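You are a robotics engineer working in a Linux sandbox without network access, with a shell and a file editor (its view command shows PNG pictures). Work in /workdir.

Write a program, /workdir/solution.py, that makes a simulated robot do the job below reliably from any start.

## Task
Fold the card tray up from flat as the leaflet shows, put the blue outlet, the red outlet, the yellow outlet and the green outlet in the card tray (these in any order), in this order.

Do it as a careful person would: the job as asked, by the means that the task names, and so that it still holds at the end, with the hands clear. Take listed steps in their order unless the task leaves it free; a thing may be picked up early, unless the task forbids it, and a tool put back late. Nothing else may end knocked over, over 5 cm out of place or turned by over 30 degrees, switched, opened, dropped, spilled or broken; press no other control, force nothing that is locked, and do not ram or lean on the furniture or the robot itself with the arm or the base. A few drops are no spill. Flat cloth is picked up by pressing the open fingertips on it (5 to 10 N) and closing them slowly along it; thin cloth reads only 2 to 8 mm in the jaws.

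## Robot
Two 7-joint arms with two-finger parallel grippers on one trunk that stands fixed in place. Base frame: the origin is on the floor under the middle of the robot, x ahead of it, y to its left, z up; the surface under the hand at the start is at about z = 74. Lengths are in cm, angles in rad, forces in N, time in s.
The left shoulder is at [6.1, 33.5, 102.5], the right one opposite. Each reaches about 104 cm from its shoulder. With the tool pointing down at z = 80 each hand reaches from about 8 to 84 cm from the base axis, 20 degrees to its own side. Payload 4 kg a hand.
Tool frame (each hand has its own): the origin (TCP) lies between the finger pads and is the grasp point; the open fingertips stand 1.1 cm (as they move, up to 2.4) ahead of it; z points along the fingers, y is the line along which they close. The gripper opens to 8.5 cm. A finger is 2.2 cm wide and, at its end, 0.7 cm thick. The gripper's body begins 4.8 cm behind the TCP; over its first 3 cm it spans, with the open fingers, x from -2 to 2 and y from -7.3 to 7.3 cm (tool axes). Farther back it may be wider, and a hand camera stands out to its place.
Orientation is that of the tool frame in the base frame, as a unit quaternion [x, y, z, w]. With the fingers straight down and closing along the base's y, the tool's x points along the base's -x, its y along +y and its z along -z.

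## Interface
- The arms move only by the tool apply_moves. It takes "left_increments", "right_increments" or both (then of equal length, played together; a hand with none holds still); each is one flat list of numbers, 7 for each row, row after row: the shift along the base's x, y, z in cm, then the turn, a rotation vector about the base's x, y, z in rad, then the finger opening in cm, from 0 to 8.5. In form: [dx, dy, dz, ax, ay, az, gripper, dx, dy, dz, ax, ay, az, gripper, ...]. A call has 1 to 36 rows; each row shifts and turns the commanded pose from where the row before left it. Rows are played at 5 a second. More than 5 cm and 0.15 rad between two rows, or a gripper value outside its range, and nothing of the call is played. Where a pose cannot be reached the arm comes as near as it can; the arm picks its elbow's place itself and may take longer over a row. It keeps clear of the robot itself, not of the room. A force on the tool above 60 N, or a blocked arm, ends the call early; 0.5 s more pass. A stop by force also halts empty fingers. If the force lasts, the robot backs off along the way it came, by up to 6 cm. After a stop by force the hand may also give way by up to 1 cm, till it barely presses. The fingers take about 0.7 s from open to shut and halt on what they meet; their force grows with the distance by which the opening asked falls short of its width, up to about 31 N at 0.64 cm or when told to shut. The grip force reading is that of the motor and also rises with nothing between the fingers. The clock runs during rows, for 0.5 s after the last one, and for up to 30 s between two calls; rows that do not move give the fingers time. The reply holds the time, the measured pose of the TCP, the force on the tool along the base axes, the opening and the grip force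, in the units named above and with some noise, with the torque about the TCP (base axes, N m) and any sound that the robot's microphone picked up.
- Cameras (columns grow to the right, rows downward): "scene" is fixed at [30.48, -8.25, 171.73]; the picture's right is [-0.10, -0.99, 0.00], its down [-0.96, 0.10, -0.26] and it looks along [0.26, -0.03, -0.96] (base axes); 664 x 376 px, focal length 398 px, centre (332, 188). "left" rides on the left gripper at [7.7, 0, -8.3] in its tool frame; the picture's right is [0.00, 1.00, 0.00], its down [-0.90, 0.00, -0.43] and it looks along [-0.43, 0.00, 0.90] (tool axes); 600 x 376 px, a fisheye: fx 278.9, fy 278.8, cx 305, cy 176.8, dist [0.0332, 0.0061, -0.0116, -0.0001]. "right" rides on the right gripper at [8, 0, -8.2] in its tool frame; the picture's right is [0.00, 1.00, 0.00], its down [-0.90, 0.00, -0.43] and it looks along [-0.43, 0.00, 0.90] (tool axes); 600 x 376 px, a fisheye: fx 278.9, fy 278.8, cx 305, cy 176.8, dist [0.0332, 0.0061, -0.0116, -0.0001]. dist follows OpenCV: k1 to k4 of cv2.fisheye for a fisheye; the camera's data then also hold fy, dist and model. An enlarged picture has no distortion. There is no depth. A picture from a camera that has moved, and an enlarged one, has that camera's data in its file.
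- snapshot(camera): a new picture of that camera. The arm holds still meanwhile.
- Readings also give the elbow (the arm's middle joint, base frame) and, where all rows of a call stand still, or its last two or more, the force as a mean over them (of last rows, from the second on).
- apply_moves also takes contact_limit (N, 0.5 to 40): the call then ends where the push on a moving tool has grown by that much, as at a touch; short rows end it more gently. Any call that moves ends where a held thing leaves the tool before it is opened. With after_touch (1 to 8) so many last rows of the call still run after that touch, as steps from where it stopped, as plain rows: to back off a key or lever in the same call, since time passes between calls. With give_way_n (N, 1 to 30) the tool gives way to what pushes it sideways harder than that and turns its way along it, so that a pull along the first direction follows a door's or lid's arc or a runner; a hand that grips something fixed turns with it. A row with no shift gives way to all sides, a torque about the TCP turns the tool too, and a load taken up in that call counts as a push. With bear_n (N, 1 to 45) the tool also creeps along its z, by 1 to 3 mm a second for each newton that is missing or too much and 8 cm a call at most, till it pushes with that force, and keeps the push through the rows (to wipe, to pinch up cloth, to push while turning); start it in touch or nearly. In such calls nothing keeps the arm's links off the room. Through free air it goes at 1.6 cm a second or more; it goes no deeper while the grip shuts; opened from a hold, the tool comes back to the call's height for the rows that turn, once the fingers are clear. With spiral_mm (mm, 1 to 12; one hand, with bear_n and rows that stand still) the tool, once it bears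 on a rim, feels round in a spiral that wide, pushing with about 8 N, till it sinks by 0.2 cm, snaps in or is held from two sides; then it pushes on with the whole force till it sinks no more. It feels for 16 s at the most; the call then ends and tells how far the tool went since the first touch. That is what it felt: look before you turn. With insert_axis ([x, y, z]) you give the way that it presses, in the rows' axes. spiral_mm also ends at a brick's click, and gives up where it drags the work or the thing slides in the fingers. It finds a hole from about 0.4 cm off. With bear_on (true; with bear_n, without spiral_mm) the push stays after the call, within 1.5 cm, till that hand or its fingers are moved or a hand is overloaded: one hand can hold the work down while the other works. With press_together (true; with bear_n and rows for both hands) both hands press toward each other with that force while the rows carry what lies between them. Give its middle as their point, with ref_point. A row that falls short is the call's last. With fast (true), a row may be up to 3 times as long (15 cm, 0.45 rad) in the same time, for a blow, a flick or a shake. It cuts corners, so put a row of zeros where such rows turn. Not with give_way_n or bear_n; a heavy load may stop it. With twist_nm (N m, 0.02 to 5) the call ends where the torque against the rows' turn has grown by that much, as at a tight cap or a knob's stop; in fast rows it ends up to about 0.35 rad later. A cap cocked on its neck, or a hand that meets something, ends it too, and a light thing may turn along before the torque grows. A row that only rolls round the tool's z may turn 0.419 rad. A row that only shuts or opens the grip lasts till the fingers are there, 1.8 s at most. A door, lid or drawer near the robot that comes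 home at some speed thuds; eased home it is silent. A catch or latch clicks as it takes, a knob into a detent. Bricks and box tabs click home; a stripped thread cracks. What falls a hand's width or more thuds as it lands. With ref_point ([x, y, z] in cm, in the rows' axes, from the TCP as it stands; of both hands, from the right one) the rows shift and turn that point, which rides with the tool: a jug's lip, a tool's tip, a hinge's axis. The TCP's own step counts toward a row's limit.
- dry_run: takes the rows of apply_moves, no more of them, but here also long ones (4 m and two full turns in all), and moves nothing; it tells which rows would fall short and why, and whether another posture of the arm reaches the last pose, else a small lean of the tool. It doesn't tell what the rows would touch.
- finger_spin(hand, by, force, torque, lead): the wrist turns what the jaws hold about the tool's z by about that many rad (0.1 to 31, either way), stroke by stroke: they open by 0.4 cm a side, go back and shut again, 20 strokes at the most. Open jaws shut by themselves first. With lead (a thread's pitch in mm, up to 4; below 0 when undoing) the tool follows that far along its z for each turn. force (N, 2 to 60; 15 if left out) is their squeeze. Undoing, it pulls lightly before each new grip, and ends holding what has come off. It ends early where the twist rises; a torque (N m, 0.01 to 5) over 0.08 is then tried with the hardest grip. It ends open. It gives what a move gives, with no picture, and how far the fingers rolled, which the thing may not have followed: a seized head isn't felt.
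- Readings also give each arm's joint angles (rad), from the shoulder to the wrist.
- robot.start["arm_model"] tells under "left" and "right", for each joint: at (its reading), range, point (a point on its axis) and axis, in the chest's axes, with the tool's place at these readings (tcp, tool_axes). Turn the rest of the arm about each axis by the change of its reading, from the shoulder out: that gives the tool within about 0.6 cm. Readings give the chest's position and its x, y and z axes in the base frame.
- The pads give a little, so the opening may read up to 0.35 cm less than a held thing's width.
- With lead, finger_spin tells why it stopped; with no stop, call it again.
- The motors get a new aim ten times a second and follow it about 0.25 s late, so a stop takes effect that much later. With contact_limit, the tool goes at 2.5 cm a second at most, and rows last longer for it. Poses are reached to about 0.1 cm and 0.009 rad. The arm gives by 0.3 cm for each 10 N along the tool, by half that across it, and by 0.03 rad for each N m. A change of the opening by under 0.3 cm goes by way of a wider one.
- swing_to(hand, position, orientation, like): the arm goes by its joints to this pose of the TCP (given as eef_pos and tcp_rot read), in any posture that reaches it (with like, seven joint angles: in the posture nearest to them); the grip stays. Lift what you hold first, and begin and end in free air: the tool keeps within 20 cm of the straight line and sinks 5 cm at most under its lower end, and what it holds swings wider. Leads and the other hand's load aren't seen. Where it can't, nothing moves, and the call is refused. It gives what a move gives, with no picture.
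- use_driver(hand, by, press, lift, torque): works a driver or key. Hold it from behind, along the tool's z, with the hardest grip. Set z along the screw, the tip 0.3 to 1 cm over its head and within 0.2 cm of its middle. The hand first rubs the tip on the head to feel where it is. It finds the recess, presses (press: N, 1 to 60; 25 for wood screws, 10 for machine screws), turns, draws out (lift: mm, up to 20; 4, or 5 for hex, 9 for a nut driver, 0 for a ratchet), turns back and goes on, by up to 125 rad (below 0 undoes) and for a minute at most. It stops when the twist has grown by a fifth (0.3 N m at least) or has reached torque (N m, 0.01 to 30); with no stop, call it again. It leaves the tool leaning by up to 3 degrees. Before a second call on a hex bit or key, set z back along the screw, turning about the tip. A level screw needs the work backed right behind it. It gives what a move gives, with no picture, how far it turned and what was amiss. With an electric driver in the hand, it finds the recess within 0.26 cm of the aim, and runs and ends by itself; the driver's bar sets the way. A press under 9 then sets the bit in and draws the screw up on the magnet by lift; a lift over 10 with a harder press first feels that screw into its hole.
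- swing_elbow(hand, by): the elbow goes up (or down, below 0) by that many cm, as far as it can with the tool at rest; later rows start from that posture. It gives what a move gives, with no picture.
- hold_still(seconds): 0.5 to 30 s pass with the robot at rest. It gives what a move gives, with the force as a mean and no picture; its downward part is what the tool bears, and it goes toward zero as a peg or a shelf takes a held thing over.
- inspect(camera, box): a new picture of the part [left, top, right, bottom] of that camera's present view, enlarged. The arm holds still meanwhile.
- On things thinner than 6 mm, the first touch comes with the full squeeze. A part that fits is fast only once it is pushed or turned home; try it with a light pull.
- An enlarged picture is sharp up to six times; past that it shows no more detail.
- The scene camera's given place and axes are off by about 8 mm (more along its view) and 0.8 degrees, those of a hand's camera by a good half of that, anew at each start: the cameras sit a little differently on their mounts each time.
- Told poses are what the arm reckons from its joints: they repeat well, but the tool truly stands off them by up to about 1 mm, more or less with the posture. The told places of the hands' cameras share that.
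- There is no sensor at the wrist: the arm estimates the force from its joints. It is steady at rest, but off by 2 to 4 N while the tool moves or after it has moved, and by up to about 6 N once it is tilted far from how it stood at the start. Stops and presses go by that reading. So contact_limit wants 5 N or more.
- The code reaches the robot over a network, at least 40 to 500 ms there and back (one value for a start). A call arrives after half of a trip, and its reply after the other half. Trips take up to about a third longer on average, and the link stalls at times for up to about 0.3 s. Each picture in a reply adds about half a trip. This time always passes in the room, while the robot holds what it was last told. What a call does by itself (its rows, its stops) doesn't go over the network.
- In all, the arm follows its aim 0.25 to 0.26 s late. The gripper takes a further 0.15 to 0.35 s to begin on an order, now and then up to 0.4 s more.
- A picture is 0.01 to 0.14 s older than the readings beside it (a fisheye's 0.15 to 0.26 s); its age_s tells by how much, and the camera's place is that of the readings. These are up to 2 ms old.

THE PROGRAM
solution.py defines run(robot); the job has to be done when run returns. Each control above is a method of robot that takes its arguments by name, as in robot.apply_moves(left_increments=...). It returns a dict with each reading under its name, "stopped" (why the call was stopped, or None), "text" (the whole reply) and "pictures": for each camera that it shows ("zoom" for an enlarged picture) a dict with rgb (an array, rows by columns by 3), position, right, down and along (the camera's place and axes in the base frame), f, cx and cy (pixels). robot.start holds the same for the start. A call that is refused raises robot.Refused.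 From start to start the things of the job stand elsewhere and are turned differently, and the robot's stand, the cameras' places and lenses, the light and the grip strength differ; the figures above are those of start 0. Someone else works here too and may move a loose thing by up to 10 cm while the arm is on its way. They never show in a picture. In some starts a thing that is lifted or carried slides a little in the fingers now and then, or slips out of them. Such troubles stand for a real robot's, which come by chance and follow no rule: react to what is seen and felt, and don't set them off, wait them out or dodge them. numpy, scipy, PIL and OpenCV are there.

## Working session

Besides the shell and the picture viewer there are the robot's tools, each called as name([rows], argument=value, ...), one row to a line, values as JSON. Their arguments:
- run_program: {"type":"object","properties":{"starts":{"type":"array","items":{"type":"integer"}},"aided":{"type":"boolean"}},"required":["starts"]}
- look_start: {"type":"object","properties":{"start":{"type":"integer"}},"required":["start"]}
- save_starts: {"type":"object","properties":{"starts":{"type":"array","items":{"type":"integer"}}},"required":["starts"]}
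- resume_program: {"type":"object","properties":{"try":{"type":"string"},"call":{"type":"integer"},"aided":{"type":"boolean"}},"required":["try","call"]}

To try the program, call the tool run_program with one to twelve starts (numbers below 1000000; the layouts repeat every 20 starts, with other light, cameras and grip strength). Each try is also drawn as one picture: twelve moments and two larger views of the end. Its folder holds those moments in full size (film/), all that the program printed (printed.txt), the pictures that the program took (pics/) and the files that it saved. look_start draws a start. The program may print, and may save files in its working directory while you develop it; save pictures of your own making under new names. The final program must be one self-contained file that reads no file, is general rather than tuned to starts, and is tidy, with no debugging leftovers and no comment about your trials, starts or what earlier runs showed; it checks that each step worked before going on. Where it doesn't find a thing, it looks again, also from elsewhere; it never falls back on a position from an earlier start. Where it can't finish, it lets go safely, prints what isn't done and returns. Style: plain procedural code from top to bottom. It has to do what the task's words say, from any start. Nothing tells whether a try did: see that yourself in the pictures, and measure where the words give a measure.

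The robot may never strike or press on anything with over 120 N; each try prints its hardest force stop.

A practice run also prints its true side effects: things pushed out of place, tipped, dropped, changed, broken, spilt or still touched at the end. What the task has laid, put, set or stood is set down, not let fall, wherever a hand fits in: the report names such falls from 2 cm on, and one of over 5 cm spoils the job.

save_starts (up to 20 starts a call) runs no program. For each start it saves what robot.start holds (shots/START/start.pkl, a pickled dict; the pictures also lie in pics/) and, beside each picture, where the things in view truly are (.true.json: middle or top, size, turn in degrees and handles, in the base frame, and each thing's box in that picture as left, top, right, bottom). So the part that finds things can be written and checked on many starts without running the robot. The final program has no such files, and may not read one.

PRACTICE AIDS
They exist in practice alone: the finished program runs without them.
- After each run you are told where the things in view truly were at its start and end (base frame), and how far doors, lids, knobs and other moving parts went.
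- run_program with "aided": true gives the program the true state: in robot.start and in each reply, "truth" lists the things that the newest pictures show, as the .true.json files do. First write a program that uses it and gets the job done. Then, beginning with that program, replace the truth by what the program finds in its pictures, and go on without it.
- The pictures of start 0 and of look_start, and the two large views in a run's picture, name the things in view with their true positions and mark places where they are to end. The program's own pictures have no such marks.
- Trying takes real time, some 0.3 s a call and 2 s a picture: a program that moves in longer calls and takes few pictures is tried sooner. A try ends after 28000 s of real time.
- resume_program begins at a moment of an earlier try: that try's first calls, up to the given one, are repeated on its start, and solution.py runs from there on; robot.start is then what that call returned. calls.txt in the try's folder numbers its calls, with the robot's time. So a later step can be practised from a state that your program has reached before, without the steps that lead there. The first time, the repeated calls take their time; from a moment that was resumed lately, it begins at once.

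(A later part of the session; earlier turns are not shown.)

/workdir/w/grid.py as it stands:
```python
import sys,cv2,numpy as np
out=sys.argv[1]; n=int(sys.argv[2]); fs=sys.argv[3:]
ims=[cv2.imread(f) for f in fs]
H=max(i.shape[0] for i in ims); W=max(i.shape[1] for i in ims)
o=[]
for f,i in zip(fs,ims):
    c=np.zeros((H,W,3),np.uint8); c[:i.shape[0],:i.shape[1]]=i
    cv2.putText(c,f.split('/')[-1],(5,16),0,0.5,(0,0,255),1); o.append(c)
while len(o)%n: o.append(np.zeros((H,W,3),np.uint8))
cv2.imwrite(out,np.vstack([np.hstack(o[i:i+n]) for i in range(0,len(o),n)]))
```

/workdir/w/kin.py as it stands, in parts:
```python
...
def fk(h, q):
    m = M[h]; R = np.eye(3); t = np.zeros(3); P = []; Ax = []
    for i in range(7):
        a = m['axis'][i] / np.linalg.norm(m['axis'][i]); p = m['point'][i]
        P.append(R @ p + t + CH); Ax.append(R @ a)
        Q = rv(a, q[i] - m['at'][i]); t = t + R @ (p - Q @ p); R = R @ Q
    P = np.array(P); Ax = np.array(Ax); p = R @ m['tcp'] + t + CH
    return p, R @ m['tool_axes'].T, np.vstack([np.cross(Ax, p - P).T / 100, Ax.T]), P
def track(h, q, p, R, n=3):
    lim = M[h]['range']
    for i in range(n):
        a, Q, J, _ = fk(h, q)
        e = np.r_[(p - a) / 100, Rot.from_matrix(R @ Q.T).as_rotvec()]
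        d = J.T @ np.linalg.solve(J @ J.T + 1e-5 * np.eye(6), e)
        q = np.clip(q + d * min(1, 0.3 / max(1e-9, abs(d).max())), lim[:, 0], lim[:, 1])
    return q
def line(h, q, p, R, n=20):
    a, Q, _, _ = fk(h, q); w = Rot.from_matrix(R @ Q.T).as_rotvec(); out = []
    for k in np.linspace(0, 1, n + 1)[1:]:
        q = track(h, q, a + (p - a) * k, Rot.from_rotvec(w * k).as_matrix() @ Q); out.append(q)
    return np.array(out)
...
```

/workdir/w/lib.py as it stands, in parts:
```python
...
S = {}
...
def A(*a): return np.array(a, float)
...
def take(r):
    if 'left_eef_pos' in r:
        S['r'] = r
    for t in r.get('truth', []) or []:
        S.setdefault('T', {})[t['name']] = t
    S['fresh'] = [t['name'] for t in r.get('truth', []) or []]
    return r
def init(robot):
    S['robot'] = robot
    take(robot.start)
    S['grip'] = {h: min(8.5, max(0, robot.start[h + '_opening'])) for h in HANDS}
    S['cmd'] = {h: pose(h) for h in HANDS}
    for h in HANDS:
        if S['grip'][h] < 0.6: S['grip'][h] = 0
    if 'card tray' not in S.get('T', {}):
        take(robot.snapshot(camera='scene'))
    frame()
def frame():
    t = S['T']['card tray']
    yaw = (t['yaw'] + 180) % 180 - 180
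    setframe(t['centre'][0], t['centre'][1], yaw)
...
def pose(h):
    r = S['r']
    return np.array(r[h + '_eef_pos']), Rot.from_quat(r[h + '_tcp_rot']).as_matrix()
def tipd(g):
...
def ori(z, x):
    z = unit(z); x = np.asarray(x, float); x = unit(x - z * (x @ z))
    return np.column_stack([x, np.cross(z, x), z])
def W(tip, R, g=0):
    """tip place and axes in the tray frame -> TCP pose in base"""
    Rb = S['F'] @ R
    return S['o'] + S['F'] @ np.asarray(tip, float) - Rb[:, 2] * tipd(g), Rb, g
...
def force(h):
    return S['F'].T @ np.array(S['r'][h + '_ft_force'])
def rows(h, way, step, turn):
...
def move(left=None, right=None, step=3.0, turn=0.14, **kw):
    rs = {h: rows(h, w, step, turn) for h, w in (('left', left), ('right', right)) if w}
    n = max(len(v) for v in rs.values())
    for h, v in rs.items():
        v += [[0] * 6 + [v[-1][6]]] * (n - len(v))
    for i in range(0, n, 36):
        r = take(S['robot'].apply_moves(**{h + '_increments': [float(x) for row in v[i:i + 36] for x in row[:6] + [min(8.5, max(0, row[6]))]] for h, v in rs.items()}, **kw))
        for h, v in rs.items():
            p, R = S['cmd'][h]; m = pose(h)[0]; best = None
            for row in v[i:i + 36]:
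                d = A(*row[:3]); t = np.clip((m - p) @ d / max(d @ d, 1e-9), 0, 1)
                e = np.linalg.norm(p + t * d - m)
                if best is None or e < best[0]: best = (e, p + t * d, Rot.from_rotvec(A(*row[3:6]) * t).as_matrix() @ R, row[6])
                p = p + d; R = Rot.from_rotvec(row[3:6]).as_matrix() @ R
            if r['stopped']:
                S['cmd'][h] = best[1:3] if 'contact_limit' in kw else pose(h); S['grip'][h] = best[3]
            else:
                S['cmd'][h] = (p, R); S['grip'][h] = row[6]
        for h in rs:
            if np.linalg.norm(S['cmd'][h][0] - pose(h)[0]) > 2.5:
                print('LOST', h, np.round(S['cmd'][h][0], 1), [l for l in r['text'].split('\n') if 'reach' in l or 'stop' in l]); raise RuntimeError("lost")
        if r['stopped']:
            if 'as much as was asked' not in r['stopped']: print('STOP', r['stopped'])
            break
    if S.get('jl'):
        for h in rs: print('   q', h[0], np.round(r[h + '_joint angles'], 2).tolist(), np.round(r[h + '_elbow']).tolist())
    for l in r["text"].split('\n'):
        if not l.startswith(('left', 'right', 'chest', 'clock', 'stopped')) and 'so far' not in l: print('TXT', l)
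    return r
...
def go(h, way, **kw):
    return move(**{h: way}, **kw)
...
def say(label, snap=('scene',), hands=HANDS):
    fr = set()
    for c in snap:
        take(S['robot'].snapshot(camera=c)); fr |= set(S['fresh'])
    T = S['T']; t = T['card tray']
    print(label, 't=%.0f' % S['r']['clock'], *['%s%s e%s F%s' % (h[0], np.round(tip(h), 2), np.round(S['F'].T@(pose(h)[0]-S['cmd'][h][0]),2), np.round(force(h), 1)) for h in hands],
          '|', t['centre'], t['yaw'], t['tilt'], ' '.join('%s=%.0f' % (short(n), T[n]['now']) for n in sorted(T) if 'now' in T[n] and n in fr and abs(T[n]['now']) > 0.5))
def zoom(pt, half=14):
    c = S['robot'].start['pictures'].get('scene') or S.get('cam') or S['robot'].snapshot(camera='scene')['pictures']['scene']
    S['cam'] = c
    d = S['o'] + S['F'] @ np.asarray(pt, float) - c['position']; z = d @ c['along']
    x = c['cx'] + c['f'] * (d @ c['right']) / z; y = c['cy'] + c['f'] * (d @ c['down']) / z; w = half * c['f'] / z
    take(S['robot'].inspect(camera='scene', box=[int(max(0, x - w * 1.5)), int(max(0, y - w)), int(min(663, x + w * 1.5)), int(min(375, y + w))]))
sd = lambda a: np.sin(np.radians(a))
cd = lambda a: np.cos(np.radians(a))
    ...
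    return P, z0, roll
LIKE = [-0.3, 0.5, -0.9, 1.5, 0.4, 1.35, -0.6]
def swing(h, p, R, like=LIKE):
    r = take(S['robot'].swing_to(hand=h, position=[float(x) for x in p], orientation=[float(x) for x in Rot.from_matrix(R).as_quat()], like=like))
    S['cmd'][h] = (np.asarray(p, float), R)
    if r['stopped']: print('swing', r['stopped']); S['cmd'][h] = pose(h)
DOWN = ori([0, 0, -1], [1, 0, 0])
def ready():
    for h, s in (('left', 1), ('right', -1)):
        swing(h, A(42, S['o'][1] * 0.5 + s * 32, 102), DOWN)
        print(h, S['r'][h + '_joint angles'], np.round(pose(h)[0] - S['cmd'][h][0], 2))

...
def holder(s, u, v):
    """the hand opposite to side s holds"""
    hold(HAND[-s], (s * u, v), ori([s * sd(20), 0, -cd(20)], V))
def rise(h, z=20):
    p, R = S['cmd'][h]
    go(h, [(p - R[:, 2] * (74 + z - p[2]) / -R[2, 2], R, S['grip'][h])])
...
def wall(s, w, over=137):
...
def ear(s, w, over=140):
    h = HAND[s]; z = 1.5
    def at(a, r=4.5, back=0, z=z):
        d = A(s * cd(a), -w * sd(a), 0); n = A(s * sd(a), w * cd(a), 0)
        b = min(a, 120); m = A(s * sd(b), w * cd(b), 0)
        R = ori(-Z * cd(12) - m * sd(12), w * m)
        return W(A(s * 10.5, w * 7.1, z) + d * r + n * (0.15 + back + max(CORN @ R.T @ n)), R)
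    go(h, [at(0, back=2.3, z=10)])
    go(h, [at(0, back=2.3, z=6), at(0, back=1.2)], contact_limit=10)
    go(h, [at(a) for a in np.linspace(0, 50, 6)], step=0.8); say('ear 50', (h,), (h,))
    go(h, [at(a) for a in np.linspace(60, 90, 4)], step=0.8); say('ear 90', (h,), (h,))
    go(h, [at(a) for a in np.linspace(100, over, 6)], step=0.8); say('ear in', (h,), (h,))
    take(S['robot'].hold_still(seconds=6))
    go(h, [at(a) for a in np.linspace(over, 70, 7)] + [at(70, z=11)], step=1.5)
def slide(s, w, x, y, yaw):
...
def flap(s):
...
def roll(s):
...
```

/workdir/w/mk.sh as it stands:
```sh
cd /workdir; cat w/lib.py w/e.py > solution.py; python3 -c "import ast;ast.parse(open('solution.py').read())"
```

```bash
cd /workdir
cat > w/mock.py <<'E'
import sys; sys.path.insert(0, '/workdir/w')
from kin import *
import json
def nearest(h, p, R, like):
    q = line(h, np.array(like, float), p, R, 25)[-1]
    for i in range(60):
        J = fk(h, q)[2]; n = np.linalg.svd(J)[2][-1]
        q = track(h, q + n * np.clip(n @ (np.array(like) - q), -0.1, 0.1), p, R)
    return q
class Mock:
    class Refused(Exception): pass
    def __init__(s, n, tray=None):
        s.start = pickle.load(open(f'/workdir/shots/{n}/start.pkl', 'rb'))
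        s.q = {h: np.array(s.start[h + '_joint angles']) for h in M}
        s.cmd = {h: fk(h, s.q[h])[:2] for h in M}; s.g = {h: 8.5 for h in M}
        T = {t['name']: t for c in ('scene', 'left', 'right') for t in json.load(open(f'/workdir/shots/{n}/pics/000_{c}.true.json'))['things']}
        if tray: T['card tray']['centre'][:2] = tray[:2]; T['card tray']['yaw'] = tray[2]
        s.T = T; s.log = {h: [] for h in M}; s.start.update(s.reply(pics=s.start['pictures']))
    def reply(s, stopped=None, pics=None):
        r = dict(stopped=stopped, text='', clock=0, truth=list(s.T.values()), pictures=pics or s.start['pictures'])
        for h in M:
            p, R, _, P = fk(h, s.q[h])
            r.update({h + '_eef_pos': p, h + '_tcp_rot': Rot.from_matrix(R).as_quat(), h + '_ft_force': [0, 0, 0], h + '_opening': s.g[h], h + '_joint angles': s.q[h], h + '_elbow': P[3], h + '_gripper_force': 0})
        return r
    def snapshot(s, **k): return s.reply()
    inspect = hold_still = snapshot
    def swing_to(s, hand, position, orientation, like):
        s.cmd[hand] = (np.array(position), Rot.from_quat(orientation).as_matrix())
        s.q[hand] = nearest(hand, *s.cmd[hand], like); return s.reply()
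    def apply_moves(s, contact_limit=None, **k):
        for h in M:
            for row in np.reshape(k.get(h + '_increments', []), (-1, 7)):
                p, R = s.cmd[h]; s.cmd[h] = (p + row[:3], Rot.from_rotvec(row[3:6]).as_matrix() @ R); s.g[h] = row[6]
                s.q[h] = track(h, s.q[h], *s.cmd[h], n=4); p, R, _, P = fk(h, s.q[h])
                s.log[h].append(np.r_[s.q[h], P[3], np.linalg.norm(p - s.cmd[h][0])])
                if contact_limit and (p + R[:, 2] * (np.sqrt(5.68 ** 2 - (row[6] / 2 - 0.544) ** 2) - 3.254))[2] < 74.0:
                    s.cmd[h] = (p, R); return s.reply('as much as was asked')
        return s.reply()
    def report(s, label):
        for h in M:
            if s.log[h]:
                L = np.array(s.log[h]); a = L.min(0); b = L.max(0); s.log[h] = []
                print('%-8s %s q2 %.1f q4 %.2f..%.2f q5 %.1f..%.1f q6 %.2f..%.2f q7 %.1f..%.1f elbow |y| %.0f..%.0f z %.0f err %.1f' % (label, h[0], b[1], a[3], b[3], a[4], b[4], a[5], b[5], a[6], b[6], abs(L[:, 8]).min(), abs(L[:, 8]).max(), a[9], b[10]))
E
cat > w/t1.py <<'E'
from mock import *
import lib
from lib import *
lib.say = lambda *a, **k: None
for like in ([-0.6,0.9,-1.3,1.9,1.0,1.0,-0.3],[-0.9,1.1,-1.5,1.9,1.2,1.2,-0.3]):
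    r = Mock(13, (41.5, 0, -90)); init(r)
    for h, s in (('left', 1), ('right', -1)): swing(h, A(42, s * 25, 98), DOWN, like); print(r.q[h])
    holder(1,-2.5,3); wall(1,-1); r.report('front')
    rise('left',6); holder(1,-2.5,-3); wall(1,1); r.report('back')
    ear(1,-1); r.report('ear f'); ear(1,1); r.report('ear b'); flap(1); r.report('flap'); roll(1); r.report('roll')
E
cd w; python3 t1.py
```

```text
[-0.68  0.54 -1.32  1.81  0.56  1.24 -0.81]
[-0.68  0.54 -1.32  1.81  0.56  1.24 -0.81]
TXT 
TXT 
TXT 
TXT 
TXT 
TXT 
TXT 
TXT 
TXT 
TXT 
front    l q2 1.0 q4 1.82..1.90 q5 0.6..0.9 q6 0.47..1.18 q7 -1.2..-0.9 elbow |y| 37..47 z 127 err 0.0
front    r q2 0.8 q4 1.87..2.21 q5 0.6..1.0 q6 0.57..1.19 q7 -1.9..-0.9 elbow |y| 19..46 z 131 err 0.0
TXT 
TXT 
TXT 
TXT 
TXT 
TXT 
TXT 
TXT 
TXT 
TXT 
TXT 
back     l q2 0.9 q4 1.90..2.08 q5 0.7..1.0 q6 0.28..0.57 q7 -1.4..-1.2 elbow |y| 33..39 z 128 err 0.0
back     r q2 1.1 q4 1.20..1.95 q5 0.7..0.9 q6 0.91..1.27 q7 -1.5..-1.0 elbow |y| 24..32 z 121 err 0.0
TXT 
TXT 
TXT 
TXT 
TXT 
TXT 
ear f    r q2 1.1 q4 1.57..2.44 q5 0.8..1.6 q6 0.26..1.09 q7 -2.3..0.7 elbow |y| 26..44 z 124 err 0.0
TXT 
TXT 
TXT 
TXT 
TXT 
TXT 
ear b    r q2 1.0 q4 1.33..2.07 q5 -0.1..0.8 q6 0.28..1.31 q7 -2.5..-0.1 elbow |y| 23..43 z 126 err 0.0
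TXT 
TXT 
TXT 
TXT 
TXT 
TXT 
TXT 
TXT 
TXT 
TXT 
TXT 
flap     r q2 1.1 q4 1.74..2.05 q5 0.2..1.1 q6 0.84..1.30 q7 -1.6..0.7 elbow |y| 36..51 z 123 err 0.0
TXT 
TXT 
TXT 
TXT 
TXT 
TXT 
TXT 
TXT 
TXT 
TXT 
TXT 
roll     r q2 0.7 q4 1.76..2.09 q5 0.3..0.7 q6 0.53..1.27 q7 -1.1..0.5 elbow |y| 28..49 z 134 err 0.0
[-0.7   0.69 -1.52  1.81  0.71  1.35 -0.98]
[-0.7   0.69 -1.52  1.81  0.71  1.35 -0.98]
TXT 
TXT 
TXT 
TXT 
TXT 
TXT 
TXT 
TXT 
TXT 
TXT 
front    l q2 1.1 q4 1.82..1.89 q5 0.7..1.1 q6 0.61..1.29 q7 -1.4..-1.0 elbow |y| 40..50 z 123 err 0.0
front    r q2 0.9 q4 1.87..2.20 q5 0.7..1.2 q6 0.70..1.30 q7 -2.0..-1.0 elbow |y| 20..50 z 129 err 0.0
TXT 
TXT 
TXT 
TXT 
TXT 
TXT 
TXT 
TXT 
TXT 
TXT 
TXT 
back     l q2 1.1 q4 1.90..2.07 q5 1.0..1.2 q6 0.45..0.69 q7 -1.7..-1.4 elbow |y| 37..42 z 124 err 0.0
back     r q2 1.2 q4 1.20..1.95 q5 0.8..1.0 q6 0.99..1.34 q7 -1.6..-1.1 elbow |y| 25..34 z 120 err 0.0
TXT 
TXT 
TXT 
TXT 
TXT 
TXT 
ear f    r q2 1.1 q4 1.57..2.43 q5 0.9..1.6 q6 0.43..1.16 q7 -2.3..0.6 elbow |y| 29..45 z 122 err 0.0
TXT 
TXT 
TXT 
TXT 
TXT 
TXT 
ear b    r q2 1.0 q4 1.32..2.07 q5 -0.0..0.8 q6 0.28..1.33 q7 -2.6..-0.2 elbow |y| 24..44 z 125 err 0.0
TXT 
TXT 
TXT 
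TXT 
TXT 
TXT 
TXT 
TXT 
TXT 
TXT 
TXT 
flap     r q2 1.1 q4 1.74..2.05 q5 0.2..1.2 q6 0.85..1.34 q7 -1.7..0.6 elbow |y| 37..52 z 121 err 0.0
TXT 
TXT 
TXT 
TXT 
TXT 
TXT 
TXT 
TXT 
TXT 
TXT 
TXT 
roll     r q2 0.8 q4 1.76..2.09 q5 0.3..0.7 q6 0.55..1.31 q7 -1.2..0.5 elbow |y| 29..50 z 133 err 0.0
```

```bash
cd /workdir; python3 - <<'E'
s=open('w/lib.py').read()
s=s.replace("if not l.startswith(('left'","if l and not l.startswith(('left'")
s=s.replace("LIKE = [-0.3, 0.5, -0.9, 1.5, 0.4, 1.35, -0.6]","LIKE = [-0.9, 1.1, -1.5, 1.9, 1.2, 1.2, -0.3]")
s=s.replace("R = ori(-Z * cd(12) - m * sd(12), w * m)","R = ori(-Z * cd(12) - m * sd(12), -m)")
s=s.replace("swing(h, A(42, S['o'][1] * 0.5 + s * 32, 102), DOWN)\n        print(h, S['r'][h + '_joint angles'], np.round(pose(h)[0] - S['cmd'][h][0], 2))","swing(h, A(42, S['o'][1] * 0.5 + s * 27, 100), DOWN)")
s=s.replace("step=0.8); say('ear 50', (h,), (h,))","step=0.8)").replace("step=0.8); say('ear 90', (h,), (h,))","step=0.8)")
open('w/lib.py','w').write(s)
E
cat > w/e.py <<'E'
def run(robot):
    init(robot)
    ready()
    B=('left','right')
    holder(1,-2.5,3); wall(1,-1)
    rise('left',6); holder(1,-2.5,-3); wall(1,1); say('back',B,())
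    rise('left',20); go('left',[W([-24,0,22],ori(-Z,V))]); frame()
    slide(1,-1,41.5,0,-90)
    go('right',[W([18,0,15],ori(-Z,V))])
    holder(1,-3,0); say('hold',B,())
    frame(); ear(1,-1); ear(1,1); say('ear',B,())
    go('right',[W([18,0,15],ori(-Z,-U))]); zoom([3,0,3])
    frame(); flap(1); say('flap',B,()); zoom([3,0,3])
    frame(); roll(1); say('roll',B,()); zoom([3,0,3])
E
sh w/mk.sh
```

```text
(no output)
```

run_program(starts=[13], aided=true)

```text
start 13: the program ran to its end; ended at 249 s after 115 calls; force stops 0; side effects: shelf tray is still touched; shelf tray right inner is still touched; picture: runs/022_start13/film.png
truly, at the start (base frame, cm): card tray middle [37.9, -0.8, 74.1], turned -96.0 degrees; blue outlet middle [65.1, 19.7, 76.9], turned -180.0 degrees; card tray inside top [38.3, -0.8, 74.3], turned -96.0 degrees; red outlet middle [59.6, 5.5, 76.9], turned 179.0 degrees; yellow outlet middle [64.3, -6.5, 76.9], turned 89.0 degrees; green outlet middle [63.0, -20.0, 76.9], turned -9.0 degrees; card tray left back ear middle [49.1, 11.7, 74.1], turned to 0.0 degrees (shut 90.0, open 0.0); card tray left wall top middle [39.6, 17.1, 74.1], turned to 0.0 degrees (shut 90.0, open 0.0); card tray left inner wall middle [40.0, 20.8, 74.1], turned to 0.0 degrees (shut 90.0, open 0.0); card tray left outer wall middle [39.3, 13.4, 74.1], turned to 0.0 degrees (shut 90.0, open 0.0); card tray right back ear middle [46.4, -15.2, 74.1], turned to 0.0 degrees (shut 90.0, open 0.0); card tray right outer wall middle [36.5, -15.0, 74.1], turned to 0.0 degrees (shut 90.0, open 0.0); card tray right wall top middle [36.1, -18.7, 74.1], turned to 0.0 degrees (shut 90.0, open 0.0); card tray back wall middle [47.9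, -1.8, 74.1], turned to 0.0 degrees (shut 90.0, open 0.0); card tray right inner wall middle [35.7, -22.4, 74.1], turned to 0.0 degrees (shut 90.0, open 0.0); card tray left front ear middle [29.3, 13.6, 74.1], turned to 0.0 degrees (shut 90.0, open 0.0)
truly, at the end (base frame, cm): card tray middle [41.9, -0.5, 74.1], turned -90.0 degrees; blue outlet middle [65.1, 19.7, 76.9], turned -180.0 degrees; card tray inside top [42.3, -0.5, 74.3], turned -90.0 degrees; red outlet middle [59.6, 5.5, 76.9], turned 179.0 degrees; yellow outlet middle [64.3, -6.5, 76.9], turned 89.0 degrees; green outlet middle [63.0, -20.0, 76.9], turned -9.0 degrees; card tray right wall top middle [41.8, -11.4, 81.3], turned to 32.9 degrees (shut 90.0, open 0.0); card tray right inner wall middle [41.8, -8.8, 79.2], turned to 103.6 degrees (shut 90.0, open 0.0); card tray right outer wall middle [41.8, -11.5, 77.6], turned to 88.4 degrees (shut 90.0, open 0.0); card tray right front ear middle [37.5, -11.0, 77.9], turned to 89.2 degrees (shut 90.0, open 0.0); card tray right back ear middle [46.1, -11.1, 77.9], turned to 89.2 degrees (shut 90.0, open 0.0); card tray front wall middle [34.6, -0.5, 77.5], turned to 79.7 degrees (shut 90.0, open 0.0); card tray back wall middle [49.1, -0.6, 77.5], turned to 79.7 degrees (shut 90.0, open 0.0); card tray left outer wall middle [41.9, 13.7, 74.2], turned to 0.6 degrees (shut 90.0, open 0.0); card tray left front ear middle [34.7, 13.0, 77.4], turned to 0.0 degrees (shut 90.0, open 0.0); card tray left back ear middle [49.2, 12.9, 77.4], turned to -0.7 degrees (shut 90.0, open 0.0)
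truly, parts that move: card tray left back ear turns from 90 (shut) to 0 (open) degrees: 0 at the start, -0.8 to 0 on the way, -0.7 at the end; card tray left wall top turns from 90 (shut) to 0 (open) degrees: 0 at the start, 0 to 0 on the way, -0 at the end; card tray left inner wall turns from 90 (shut) to 0 (open) degrees: 0 at the start, 0 to 0 on the way, -0 at the end; card tray left outer wall turns from 90 (shut) to 0 (open) degrees: 0 at the start, 0 to 0.6 on the way, 0.6 at the end; card tray right back ear turns from 90 (shut) to 0 (open) degrees: 0 at the start, -0.8 to 135.4 on the way, 89.2 at the end; card tray right outer wall turns from 90 (shut) to 0 (open) degrees: 0 at the start, 0 to 93.5 on the way, 88.4 at the end; card tray right wall top turns from 90 (shut) to 0 (open) degrees: 0 at the start, 0 to 50.9 on the way, 32.9 at the end; card tray back wall turns from 90 (shut) to 0 (open) degrees: 0 at the start, 0 to 134.6 on the way, 79.7 at the end
| [41.6, 0.0, 74.1] -90.0 0 BW=79 FW=78 LBE=-1 RBE=-1
ear in t=143 r[ 8.16 -2.9   1.58] e[-0.    0.01  0.08] F[ 2.3  3.8 -1.3] | [41.7, 0.0, 74.1] -90.0 0 BW=79 FW=74 LBE=-1 RBE=-1 RFE=136
ear in t=170 r[8.17 2.85 1.65] e[ 0.02 -0.05  0.15] F[2.5 2.5 0.7] | [41.7, -0.1, 74.1] -90.0 0 BW=75 FW=74 LBE=-1 RBE=135 RFE=80
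ear t=182 | [41.7, -0.2, 74.1] -90.0 0 BW=75 FW=74 LBE=-1 RBE=79 RFE=80
flap t=198 r[25.58  2.49  3.57] e[ 0.37 -0.01  0.02] F[ 6.2 -0.4  0.4] | [41.8, -0.2, 74.1] -90.0 0 BW=75 FW=74 LBE=-1 RBE=79 RIW=13 ROW=4 RWT=13
flap t=202 r[20.09  2.34  9.52] e[ 0.03 -0.04  0.02] F[ 2.8  0.3 -1.1] | [41.8, -0.2, 74.1] -90.0 0 BW=75 FW=74 LBE=-1 RBE=79 RFE=80 RIW=13 ROW=25 RWT=39
flap t=208 r[ 9.6   2.27 11.72] e[-0.01 -0.07  0.06] F[1.5 2.4 1.8] | [41.8, -0.2, 74.1] -90.0 0 BW=75 FW=74 LBE=-1 RBE=84 RFE=84 RIW=10 ROW=74 RWT=48
flap t=213 | [41.8, -0.2, 74.1] -90.0 0 BW=75 FW=74 LBE=-1 RBE=79 RFE=80 RIW=1 RWT=24
over t=225 r[10.32 -0.13  8.89] e[ 0.13 -0.12  0.1 ] F[1.4 0.6 2.3] | [41.8, -0.2, 74.1] -90.0 0 BW=74 FW=74 LBE=-1 RBE=93 RFE=93 RIW=12 ROW=88 RWT=50
roll (6.3, 8.3, 6, 12) t=227 r[ 9.4  -0.14  7.8 ] e[ 0.19 -0.13  0.11] F[0.7 0.2 4.2] | [41.8, -0.2, 74.1] -90.0 0 BW=75 FW=74 LBE=-1 RBE=101 RFE=101 RIW=22 ROW=92 RWT=51
roll (6.0, 7.25, 6, 12) t=230 r[ 9.11 -0.13  6.81] e[ 0.19 -0.12  0.16] F[0.9 0.5 3.7] | [41.8, -0.2, 74.1] -90.0 0 BW=75 FW=74 LBE=-1 RBE=103 RFE=103 RIW=41 ROW=94 RWT=46
roll (6.2, 5.75, 5.1, 12) t=233 r[ 8.83 -0.11  5.57] e[ 0.16 -0.1   0.33] F[1.3 0.1 7.3] | [41.8, -0.2, 74.1] -90.0 0 BW=74 FW=74 LBE=-1 RBE=96 RFE=96 RIW=78 ROW=92 RWT=31
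roll (7.1, 4.2, 4, 10) t=235 r[ 8.83 -0.07  5.08] e[-0.19 -0.07  1.16] F[ 1.2 -4.4 25.1] | [41.8, -0.2, 74.1] -90.0 0 BW=75 FW=75 LBE=-1 RBE=93 RFE=93 RIW=98 ROW=91 RWT=23
roll (8.5, 3.0, 2.45, 5) t=238 r[ 9.23 -0.07  4.96] e[-0.43 -0.07  1.96] F[-1.8 -7.  43.1] | [41.8, -0.2, 74.1] -90.0 0 BW=76 FW=76 LBE=-1 RBE=90 RFE=90 RIW=106 ROW=89 RWT=23
roll (9.5, 2.5, 1.5, 0) t=240 r[ 9.44 -0.06  4.83] e[-0.72 -0.07  2.22] F[-4.6 -7.6 45.4] | [41.8, -0.3, 74.1] -90.0 0 BW=77 FW=77 LBE=-1 RBE=89 RFE=89 RIW=108 ROW=89 RWT=27
roll (10.2, 2.5, 0.5, 0) t=243 r[ 9.58 -0.04  4.57] e[-0.8  -0.04  1.98] F[-5.6 -5.7 41.6] | [41.9, -0.3, 74.1] -90.0 0 BW=78 FW=78 LBE=-1 RBE=89 RFE=89 RIW=109 ROW=89 RWT=31
STOP stopped in row 3 (right hand): the held thing left the tool; the commanded pose is now the measured one
roll t=248 | [41.9, -0.5, 74.1] -90.0 0 BW=80 FW=80 LBE=-1 LOW=1 RBE=89 RFE=89 RIW=104 ROW=88 RWT=33
```

```bash
cd /workdir; python3 w/grid.py w/g.png 3 $(ls runs/022_start13/pics/*_right.png | tail -9 | head -8) $(ls runs/022_start13/pics/*_zoom.png | tail -1); grep -n -E "snapshot|inspect" runs/022_start13/calls.txt | tail -32 | cut -d: -f2| tr '\n' ';'
```

```text
59 170.5 s snapshot;62 182.0 s snapshot;63 182.4 s snapshot;65 184.1 s inspect;72 197.7 s snapshot;73 198.0 s snapshot;75 202.7 s snapshot;76 203.1 s snapshot;78 207.8 s snapshot;79 208.2 s snapshot;83 213.6 s snapshot;84 213.9 s snapshot;85 214.2 s inspect;88 225.1 s snapshot;89 225.5 s snapshot;91 227.6 s snapshot;92 227.9 s snapshot;94 229.8 s snapshot;95 230.2 s snapshot;97 233.0 s snapshot;98 233.3 s snapshot;100 235.4 s snapshot;101 235.8 s snapshot;103 238.4 s snapshot;104 238.7 s snapshot;106 240.7 s snapshot;107 241.1 s snapshot;109 242.9 s snapshot;110 243.2 s snapshot;113 247.9 s snapshot;114 248.2 s snapshot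;115 248.6 s inspect;
```

View /workdir/w/g.png

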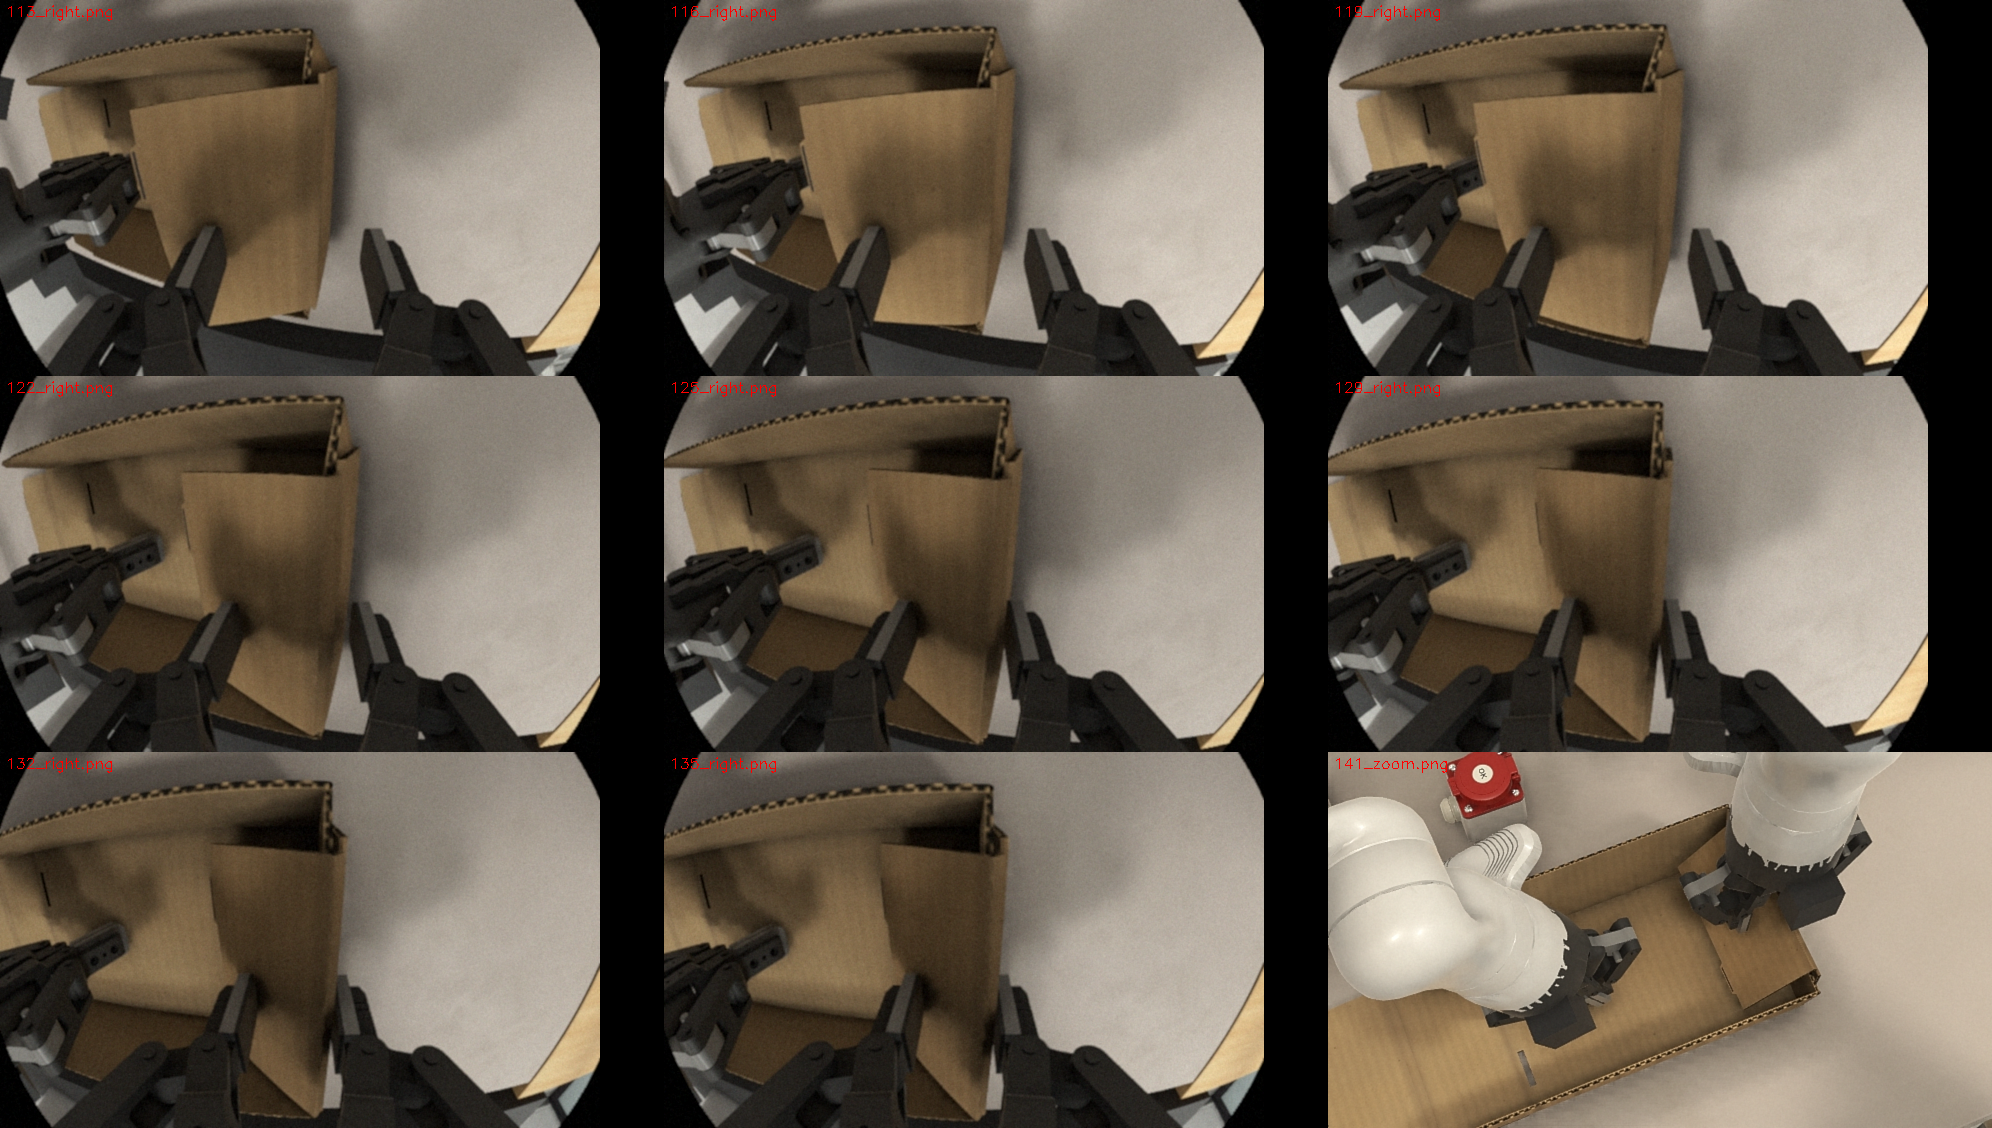

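```bash
cd /workdir
grep -E "[FB]W=1(3[5-9]|[4-7][0-9])" -A2 runs/*/printed.txt | cut -c1-230 | head -30
```

```text
(no output)
```

```bash
cd /workdir; ls runs | tr '\n' ' '; grep -E "=1(3[5-9]|[4-7][0-9])" runs/00*/printed.txt runs/01[0-5]*/printed.txt | cut -c1-230 | head; grep -c "" runs/01[0-3]*/printed.txt; tail -n 12 runs/01[12]*/printed.txt | cut -c1-220
```

```text
002_start6 003_start17 004_start17 005_start17 006_start17 007_start17 008_start17 009_start17 010_start17 011_start17 012_start15 013_start13 014_start13 014_start17 015_start13 016_start13 017_start13 018_start13 019_start13 020_start13 021_start13 022_start13 runs/013_start13/printed.txt:ear in t=93 r[ 8.44 -3.05  2.52] e[-0.04 -0.09  0.03] F[1.4 2.  1.4] | [38.5, -0.7, 74.1] -93.0 0 BW=70 FW=66 LBE=-1 RBE=-1 RFE=135
runs/013_start13/printed.txt:flap t=138 r[ 9.66  2.17 11.7 ] e[ 0.06 -0.17  0.08] F[ 1.   0.9 -0.6] | [38.6, 0.3, 74.1] -91.0 0 BW=54 FW=65 LBE=-1 RBE=-2 RFE=70 ROW=1
runs/013_start13/printed.txt:flap t=145 | [38.6, 0.3, 74.1] -91.0 0 BW=54 FW=65 LBE=-1 RBE=-2 RFE=70 ROW=1
runs/013_start13/printed.txt:over t=157 r[10.26 -0.12  8.91] e[ 0.07 -0.11  0.13] F[0.2 2.1 1.2] | [38.6, 0.3, 74.1] -91.0 0 BW=54 FW=65 RBE=-1 RFE=70 ROW=1
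runs/013_start13/printed.txt:roll (6.3, 8.3, 6, 12) t=159 r[ 9.35 -0.19  7.77] e[ 0.12 -0.18  0.09] F[-0.3  1.4  0.3] | [38.6, 0.3, 74.1] -91.0 0 BW=54 FW=65 RBE=-1 RFE=70 ROW=1
runs/013_start13/printed.txt:roll (6.0, 7.25, 6, 12) t=162 r[ 9.06 -0.17  6.78] e[ 0.13 -0.17  0.15] F[1.2 2.  2.1] | [38.6, 0.3, 74.1] -91.0 0 BW=54 FW=65 RBE=-1 RFE=70 ROW=1
runs/013_start13/printed.txt:roll (6.2, 5.75, 5.1, 12) t=165 r[ 8.78 -0.15  5.38] e[ 0.09 -0.14  0.16] F[ 1.4  1.7 -0.4] | [38.6, 0.3, 74.1] -91.0 0 BW=54 FW=65 RBE=-1 RFE=70 ROW=1
runs/013_start13/printed.txt:roll (7.1, 4.2, 4, 10) t=168 r[ 9.21 -0.15  3.98] e[ 0.16 -0.15  0.14] F[0.1 2.4 0.3] | [38.6, 0.3, 74.1] -91.0 0 BW=54 FW=65 RBE=-1 RFE=70 ROW=1
runs/013_start13/printed.txt:roll (8.5, 3.0, 2.45, 5) t=170 r[ 9.88 -0.1   3.06] e[ 0.16 -0.09  0.16] F[ 1.4  2.7 -0.9] | [38.6, 0.3, 74.1] -91.0 0 BW=54 FW=65 RBE=-1 RFE=70 ROW=1
runs/013_start13/printed.txt:roll (9.5, 2.5, 1.5, 0) t=173 r[10.43 -0.15  2.71] e[ 0.18 -0.16  0.21] F[0.7 1.1 0.2] | [38.6, 0.3, 74.1] -91.0 0 BW=54 FW=65 RBE=-1 RFE=70 ROW=1
runs/010_start17/printed.txt:5
runs/011_start17/printed.txt:15
runs/012_start15/printed.txt:2
runs/013_start13/printed.txt:50
==> runs/011_start17/printed.txt <==
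arc t=22 r[  5.43 -14.13   2.16] e[ 0.2  -0.48 -0.21] F[ 3.  -9.1  0.6] | [43.0, 3.5, 74.1] -69.0 0 FW=23
arc t=24 r[  5.4  -13.09   3.61] e[ 0.13 -0.34 -0.06] F[-0.3 -8.7  0.9] | [43.0, 3.5, 74.1] -69.0 0 FW=39
arc t=27 r[  5.43 -11.25   4.99] e[ 0.08 -0.23  0.05] F[ 1.4 -5.2  1.3] | [43.0, 3.4, 74.1] -69.0 0 FW=59
at 90 t=29 r[ 5.37 -8.01  5.48] e[ 0.02 -0.1   0.02] F[-0.2 -3.5  1.3] | [43.0, 3.4, 74.1] -69.0 0 FW=88
  released t=32 r[  5.39 -11.57   3.84] e[0.03 0.04 0.04] F[-0.2 -1.1  1.2] | [43.0, 3.4, 74.1] -69.0 0 FW=56
at 105 t=36 r[ 5.36 -6.61  5.34] e[ 0.01 -0.08  0.03] F[-0.  -4.3  1.5] | [43.0, 3.4, 74.1] -69.0 0 FW=103
  released t=40 r[  5.36 -10.46   4.64] e[ 0.01  0.07 -0.03] F[-1.5 -1.6 -0.6] | [43.0, 3.4, 74.1] -69.0 0 FW=67
at 120 t=43 r[ 5.38 -5.25  4.86] e[ 0.03 -0.01  0.04] F[ 0.8 -3.7  1.8] | [43.0, 3.4, 74.1] -69.0 0 FW=118
  released t=47 r[ 5.37 -9.23  5.24] e[0.02 0.04 0.  ] F[-0.  -0.4  0.4] | [43.0, 3.4, 74.1] -69.0 0 FW=77
at 135 t=51 r[ 5.4  -4.03  4.1 ] e[0.05 0.09 0.09] F[-0.  -1.8  3. ] | [43.0, 3.4, 74.1] -69.0 0 FW=134
  released t=54 r[ 5.4  -7.88  5.47] e[0.05 0.02 0.01] F[-0.  -0.9  0.3] | [43.0, 3.4, 74.1] -69.0 0 FW=89
  later t=76 l[-0.78  3.1   0.76] e[0.17 0.14 0.  ] F[-6.   0.4 39.4] r[ 5.4  -7.9   5.49] e[0.05 0.   0.03] F[ 0.8 -1.   0.2] | [43.0, 3.4, 74.1] -69.0 0 FW=89

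==> runs/012_start15/printed.txt <==
left [-0.412, 0.202, -0.585, 1.758, 0.119, 1.215, -0.201] [ 0.01 -0.03  0.  ]
right [-0.757, 0.265, -0.92, 1.752, 0.223, 1.234, -0.216] [0.03 0.   0.02]
```

```bash
cd /workdir; for r in runs/014_start13 runs/014_start17 runs/015_start13; do echo $r; cut -c1-200 $r/printed.txt | tail -n +3 | head -14; done
```

```text
runs/014_start13
110 0 103.7 [-0.7 -1.8  1.1] 52.3 52.3
110 0 103.7 [-1.1 -3.2  0.7] 55.5 55.5
110 8 103.2 [ 1.1 -1.2  2.6] 59.8 59.8
137 0 130.0 [-0.2 -1.1  3.8] 67.9 67.8
137 0 130.3 [-0.2  0.1  3.6] 71.4 71.4
137 8 130.2 [ 0.6 -0.5  3.4] 76.9 76.9
STOP stopped in row 4 (right hand): the held thing left the tool; the commanded pose is now the measured one
155 0 143.5 [ 1.8 -5.5 14.6] 133.0 133.0
STOP stopped in row 5 (right hand): the held thing left the tool; the commanded pose is now the measured one
170 0 160.7 [ 1.5 -3.3 16.7] 145.1 145.1
STOP stopped in row 5 (right hand): the held thing left the tool; the commanded pose is now the measured one
178 0 161.9 [ 3.3 -8.4 31.1] 146.8 146.8
runs/014_start17
110 0 104.6 [-1.  -2.5  3.5] 52.9 52.9
110 0 105.0 [ 0.4 -2.3  3.4] 56.2 56.2
110 8 104.9 [-0.1 -3.3  3.4] 60.9 60.9
137 0 132.4 [ 0.3 -1.2  3.1] 69.7 69.7
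137 0 132.1 [ 0.6 -2.1  2.8] 72.8 72.8
137 8 131.9 [ 1.3 -1.8  2.2] 77.8 77.8
155 0 144.9 [ 0.2 -7.6 14.9] 82.2 82.2
170 0 157.8 [ 0.5 -8.5 24.7] 87.8 87.8
STOP stopped in row 6 (right hand): the held thing left the tool; the commanded pose is now the measured one
178 0 161.6 [ 2.1 -8.5 25.6] 138.8 138.8
runs/015_start13
137 0 0 0 | 132.8 [ 0.5 -0.6  3.8] 71.0 -0.0 50.1
137 0 1 100 | 132.8 [-1.3 -1.   3.5] 75.5 -0.0 58.6
137 0 3 100 | 132.7 [-0.5  0.5  3. ] 77.4 -0.0 71.5
137 0 3 120 | 132.5 [-1.4 -1.2  3.4] 78.0 -0.0 84.7
137 30 0 0 | 132.4 [0.6 0.6 3.5] 78.2 0.0 120.9
137 30 0 0 | 132.5 [-1.3 -0.2  2.8] 78.3 0.0 157.2
137 0 3 70 | 131.7 [-0.5  0.2  1.9] 78.3 0.0 170.2
137 0 3 70 | 131.7 [-0.6  0.1  2.4] 78.3 0.0 183.2
137 0 6 70 | 131.2 [-0.7  0.9  2.3] 78.3 0.0 203.5
143 0 0 0 | 136.5 [-0.2 -3.1  7. ] 79.5 -1.0 210.4
```

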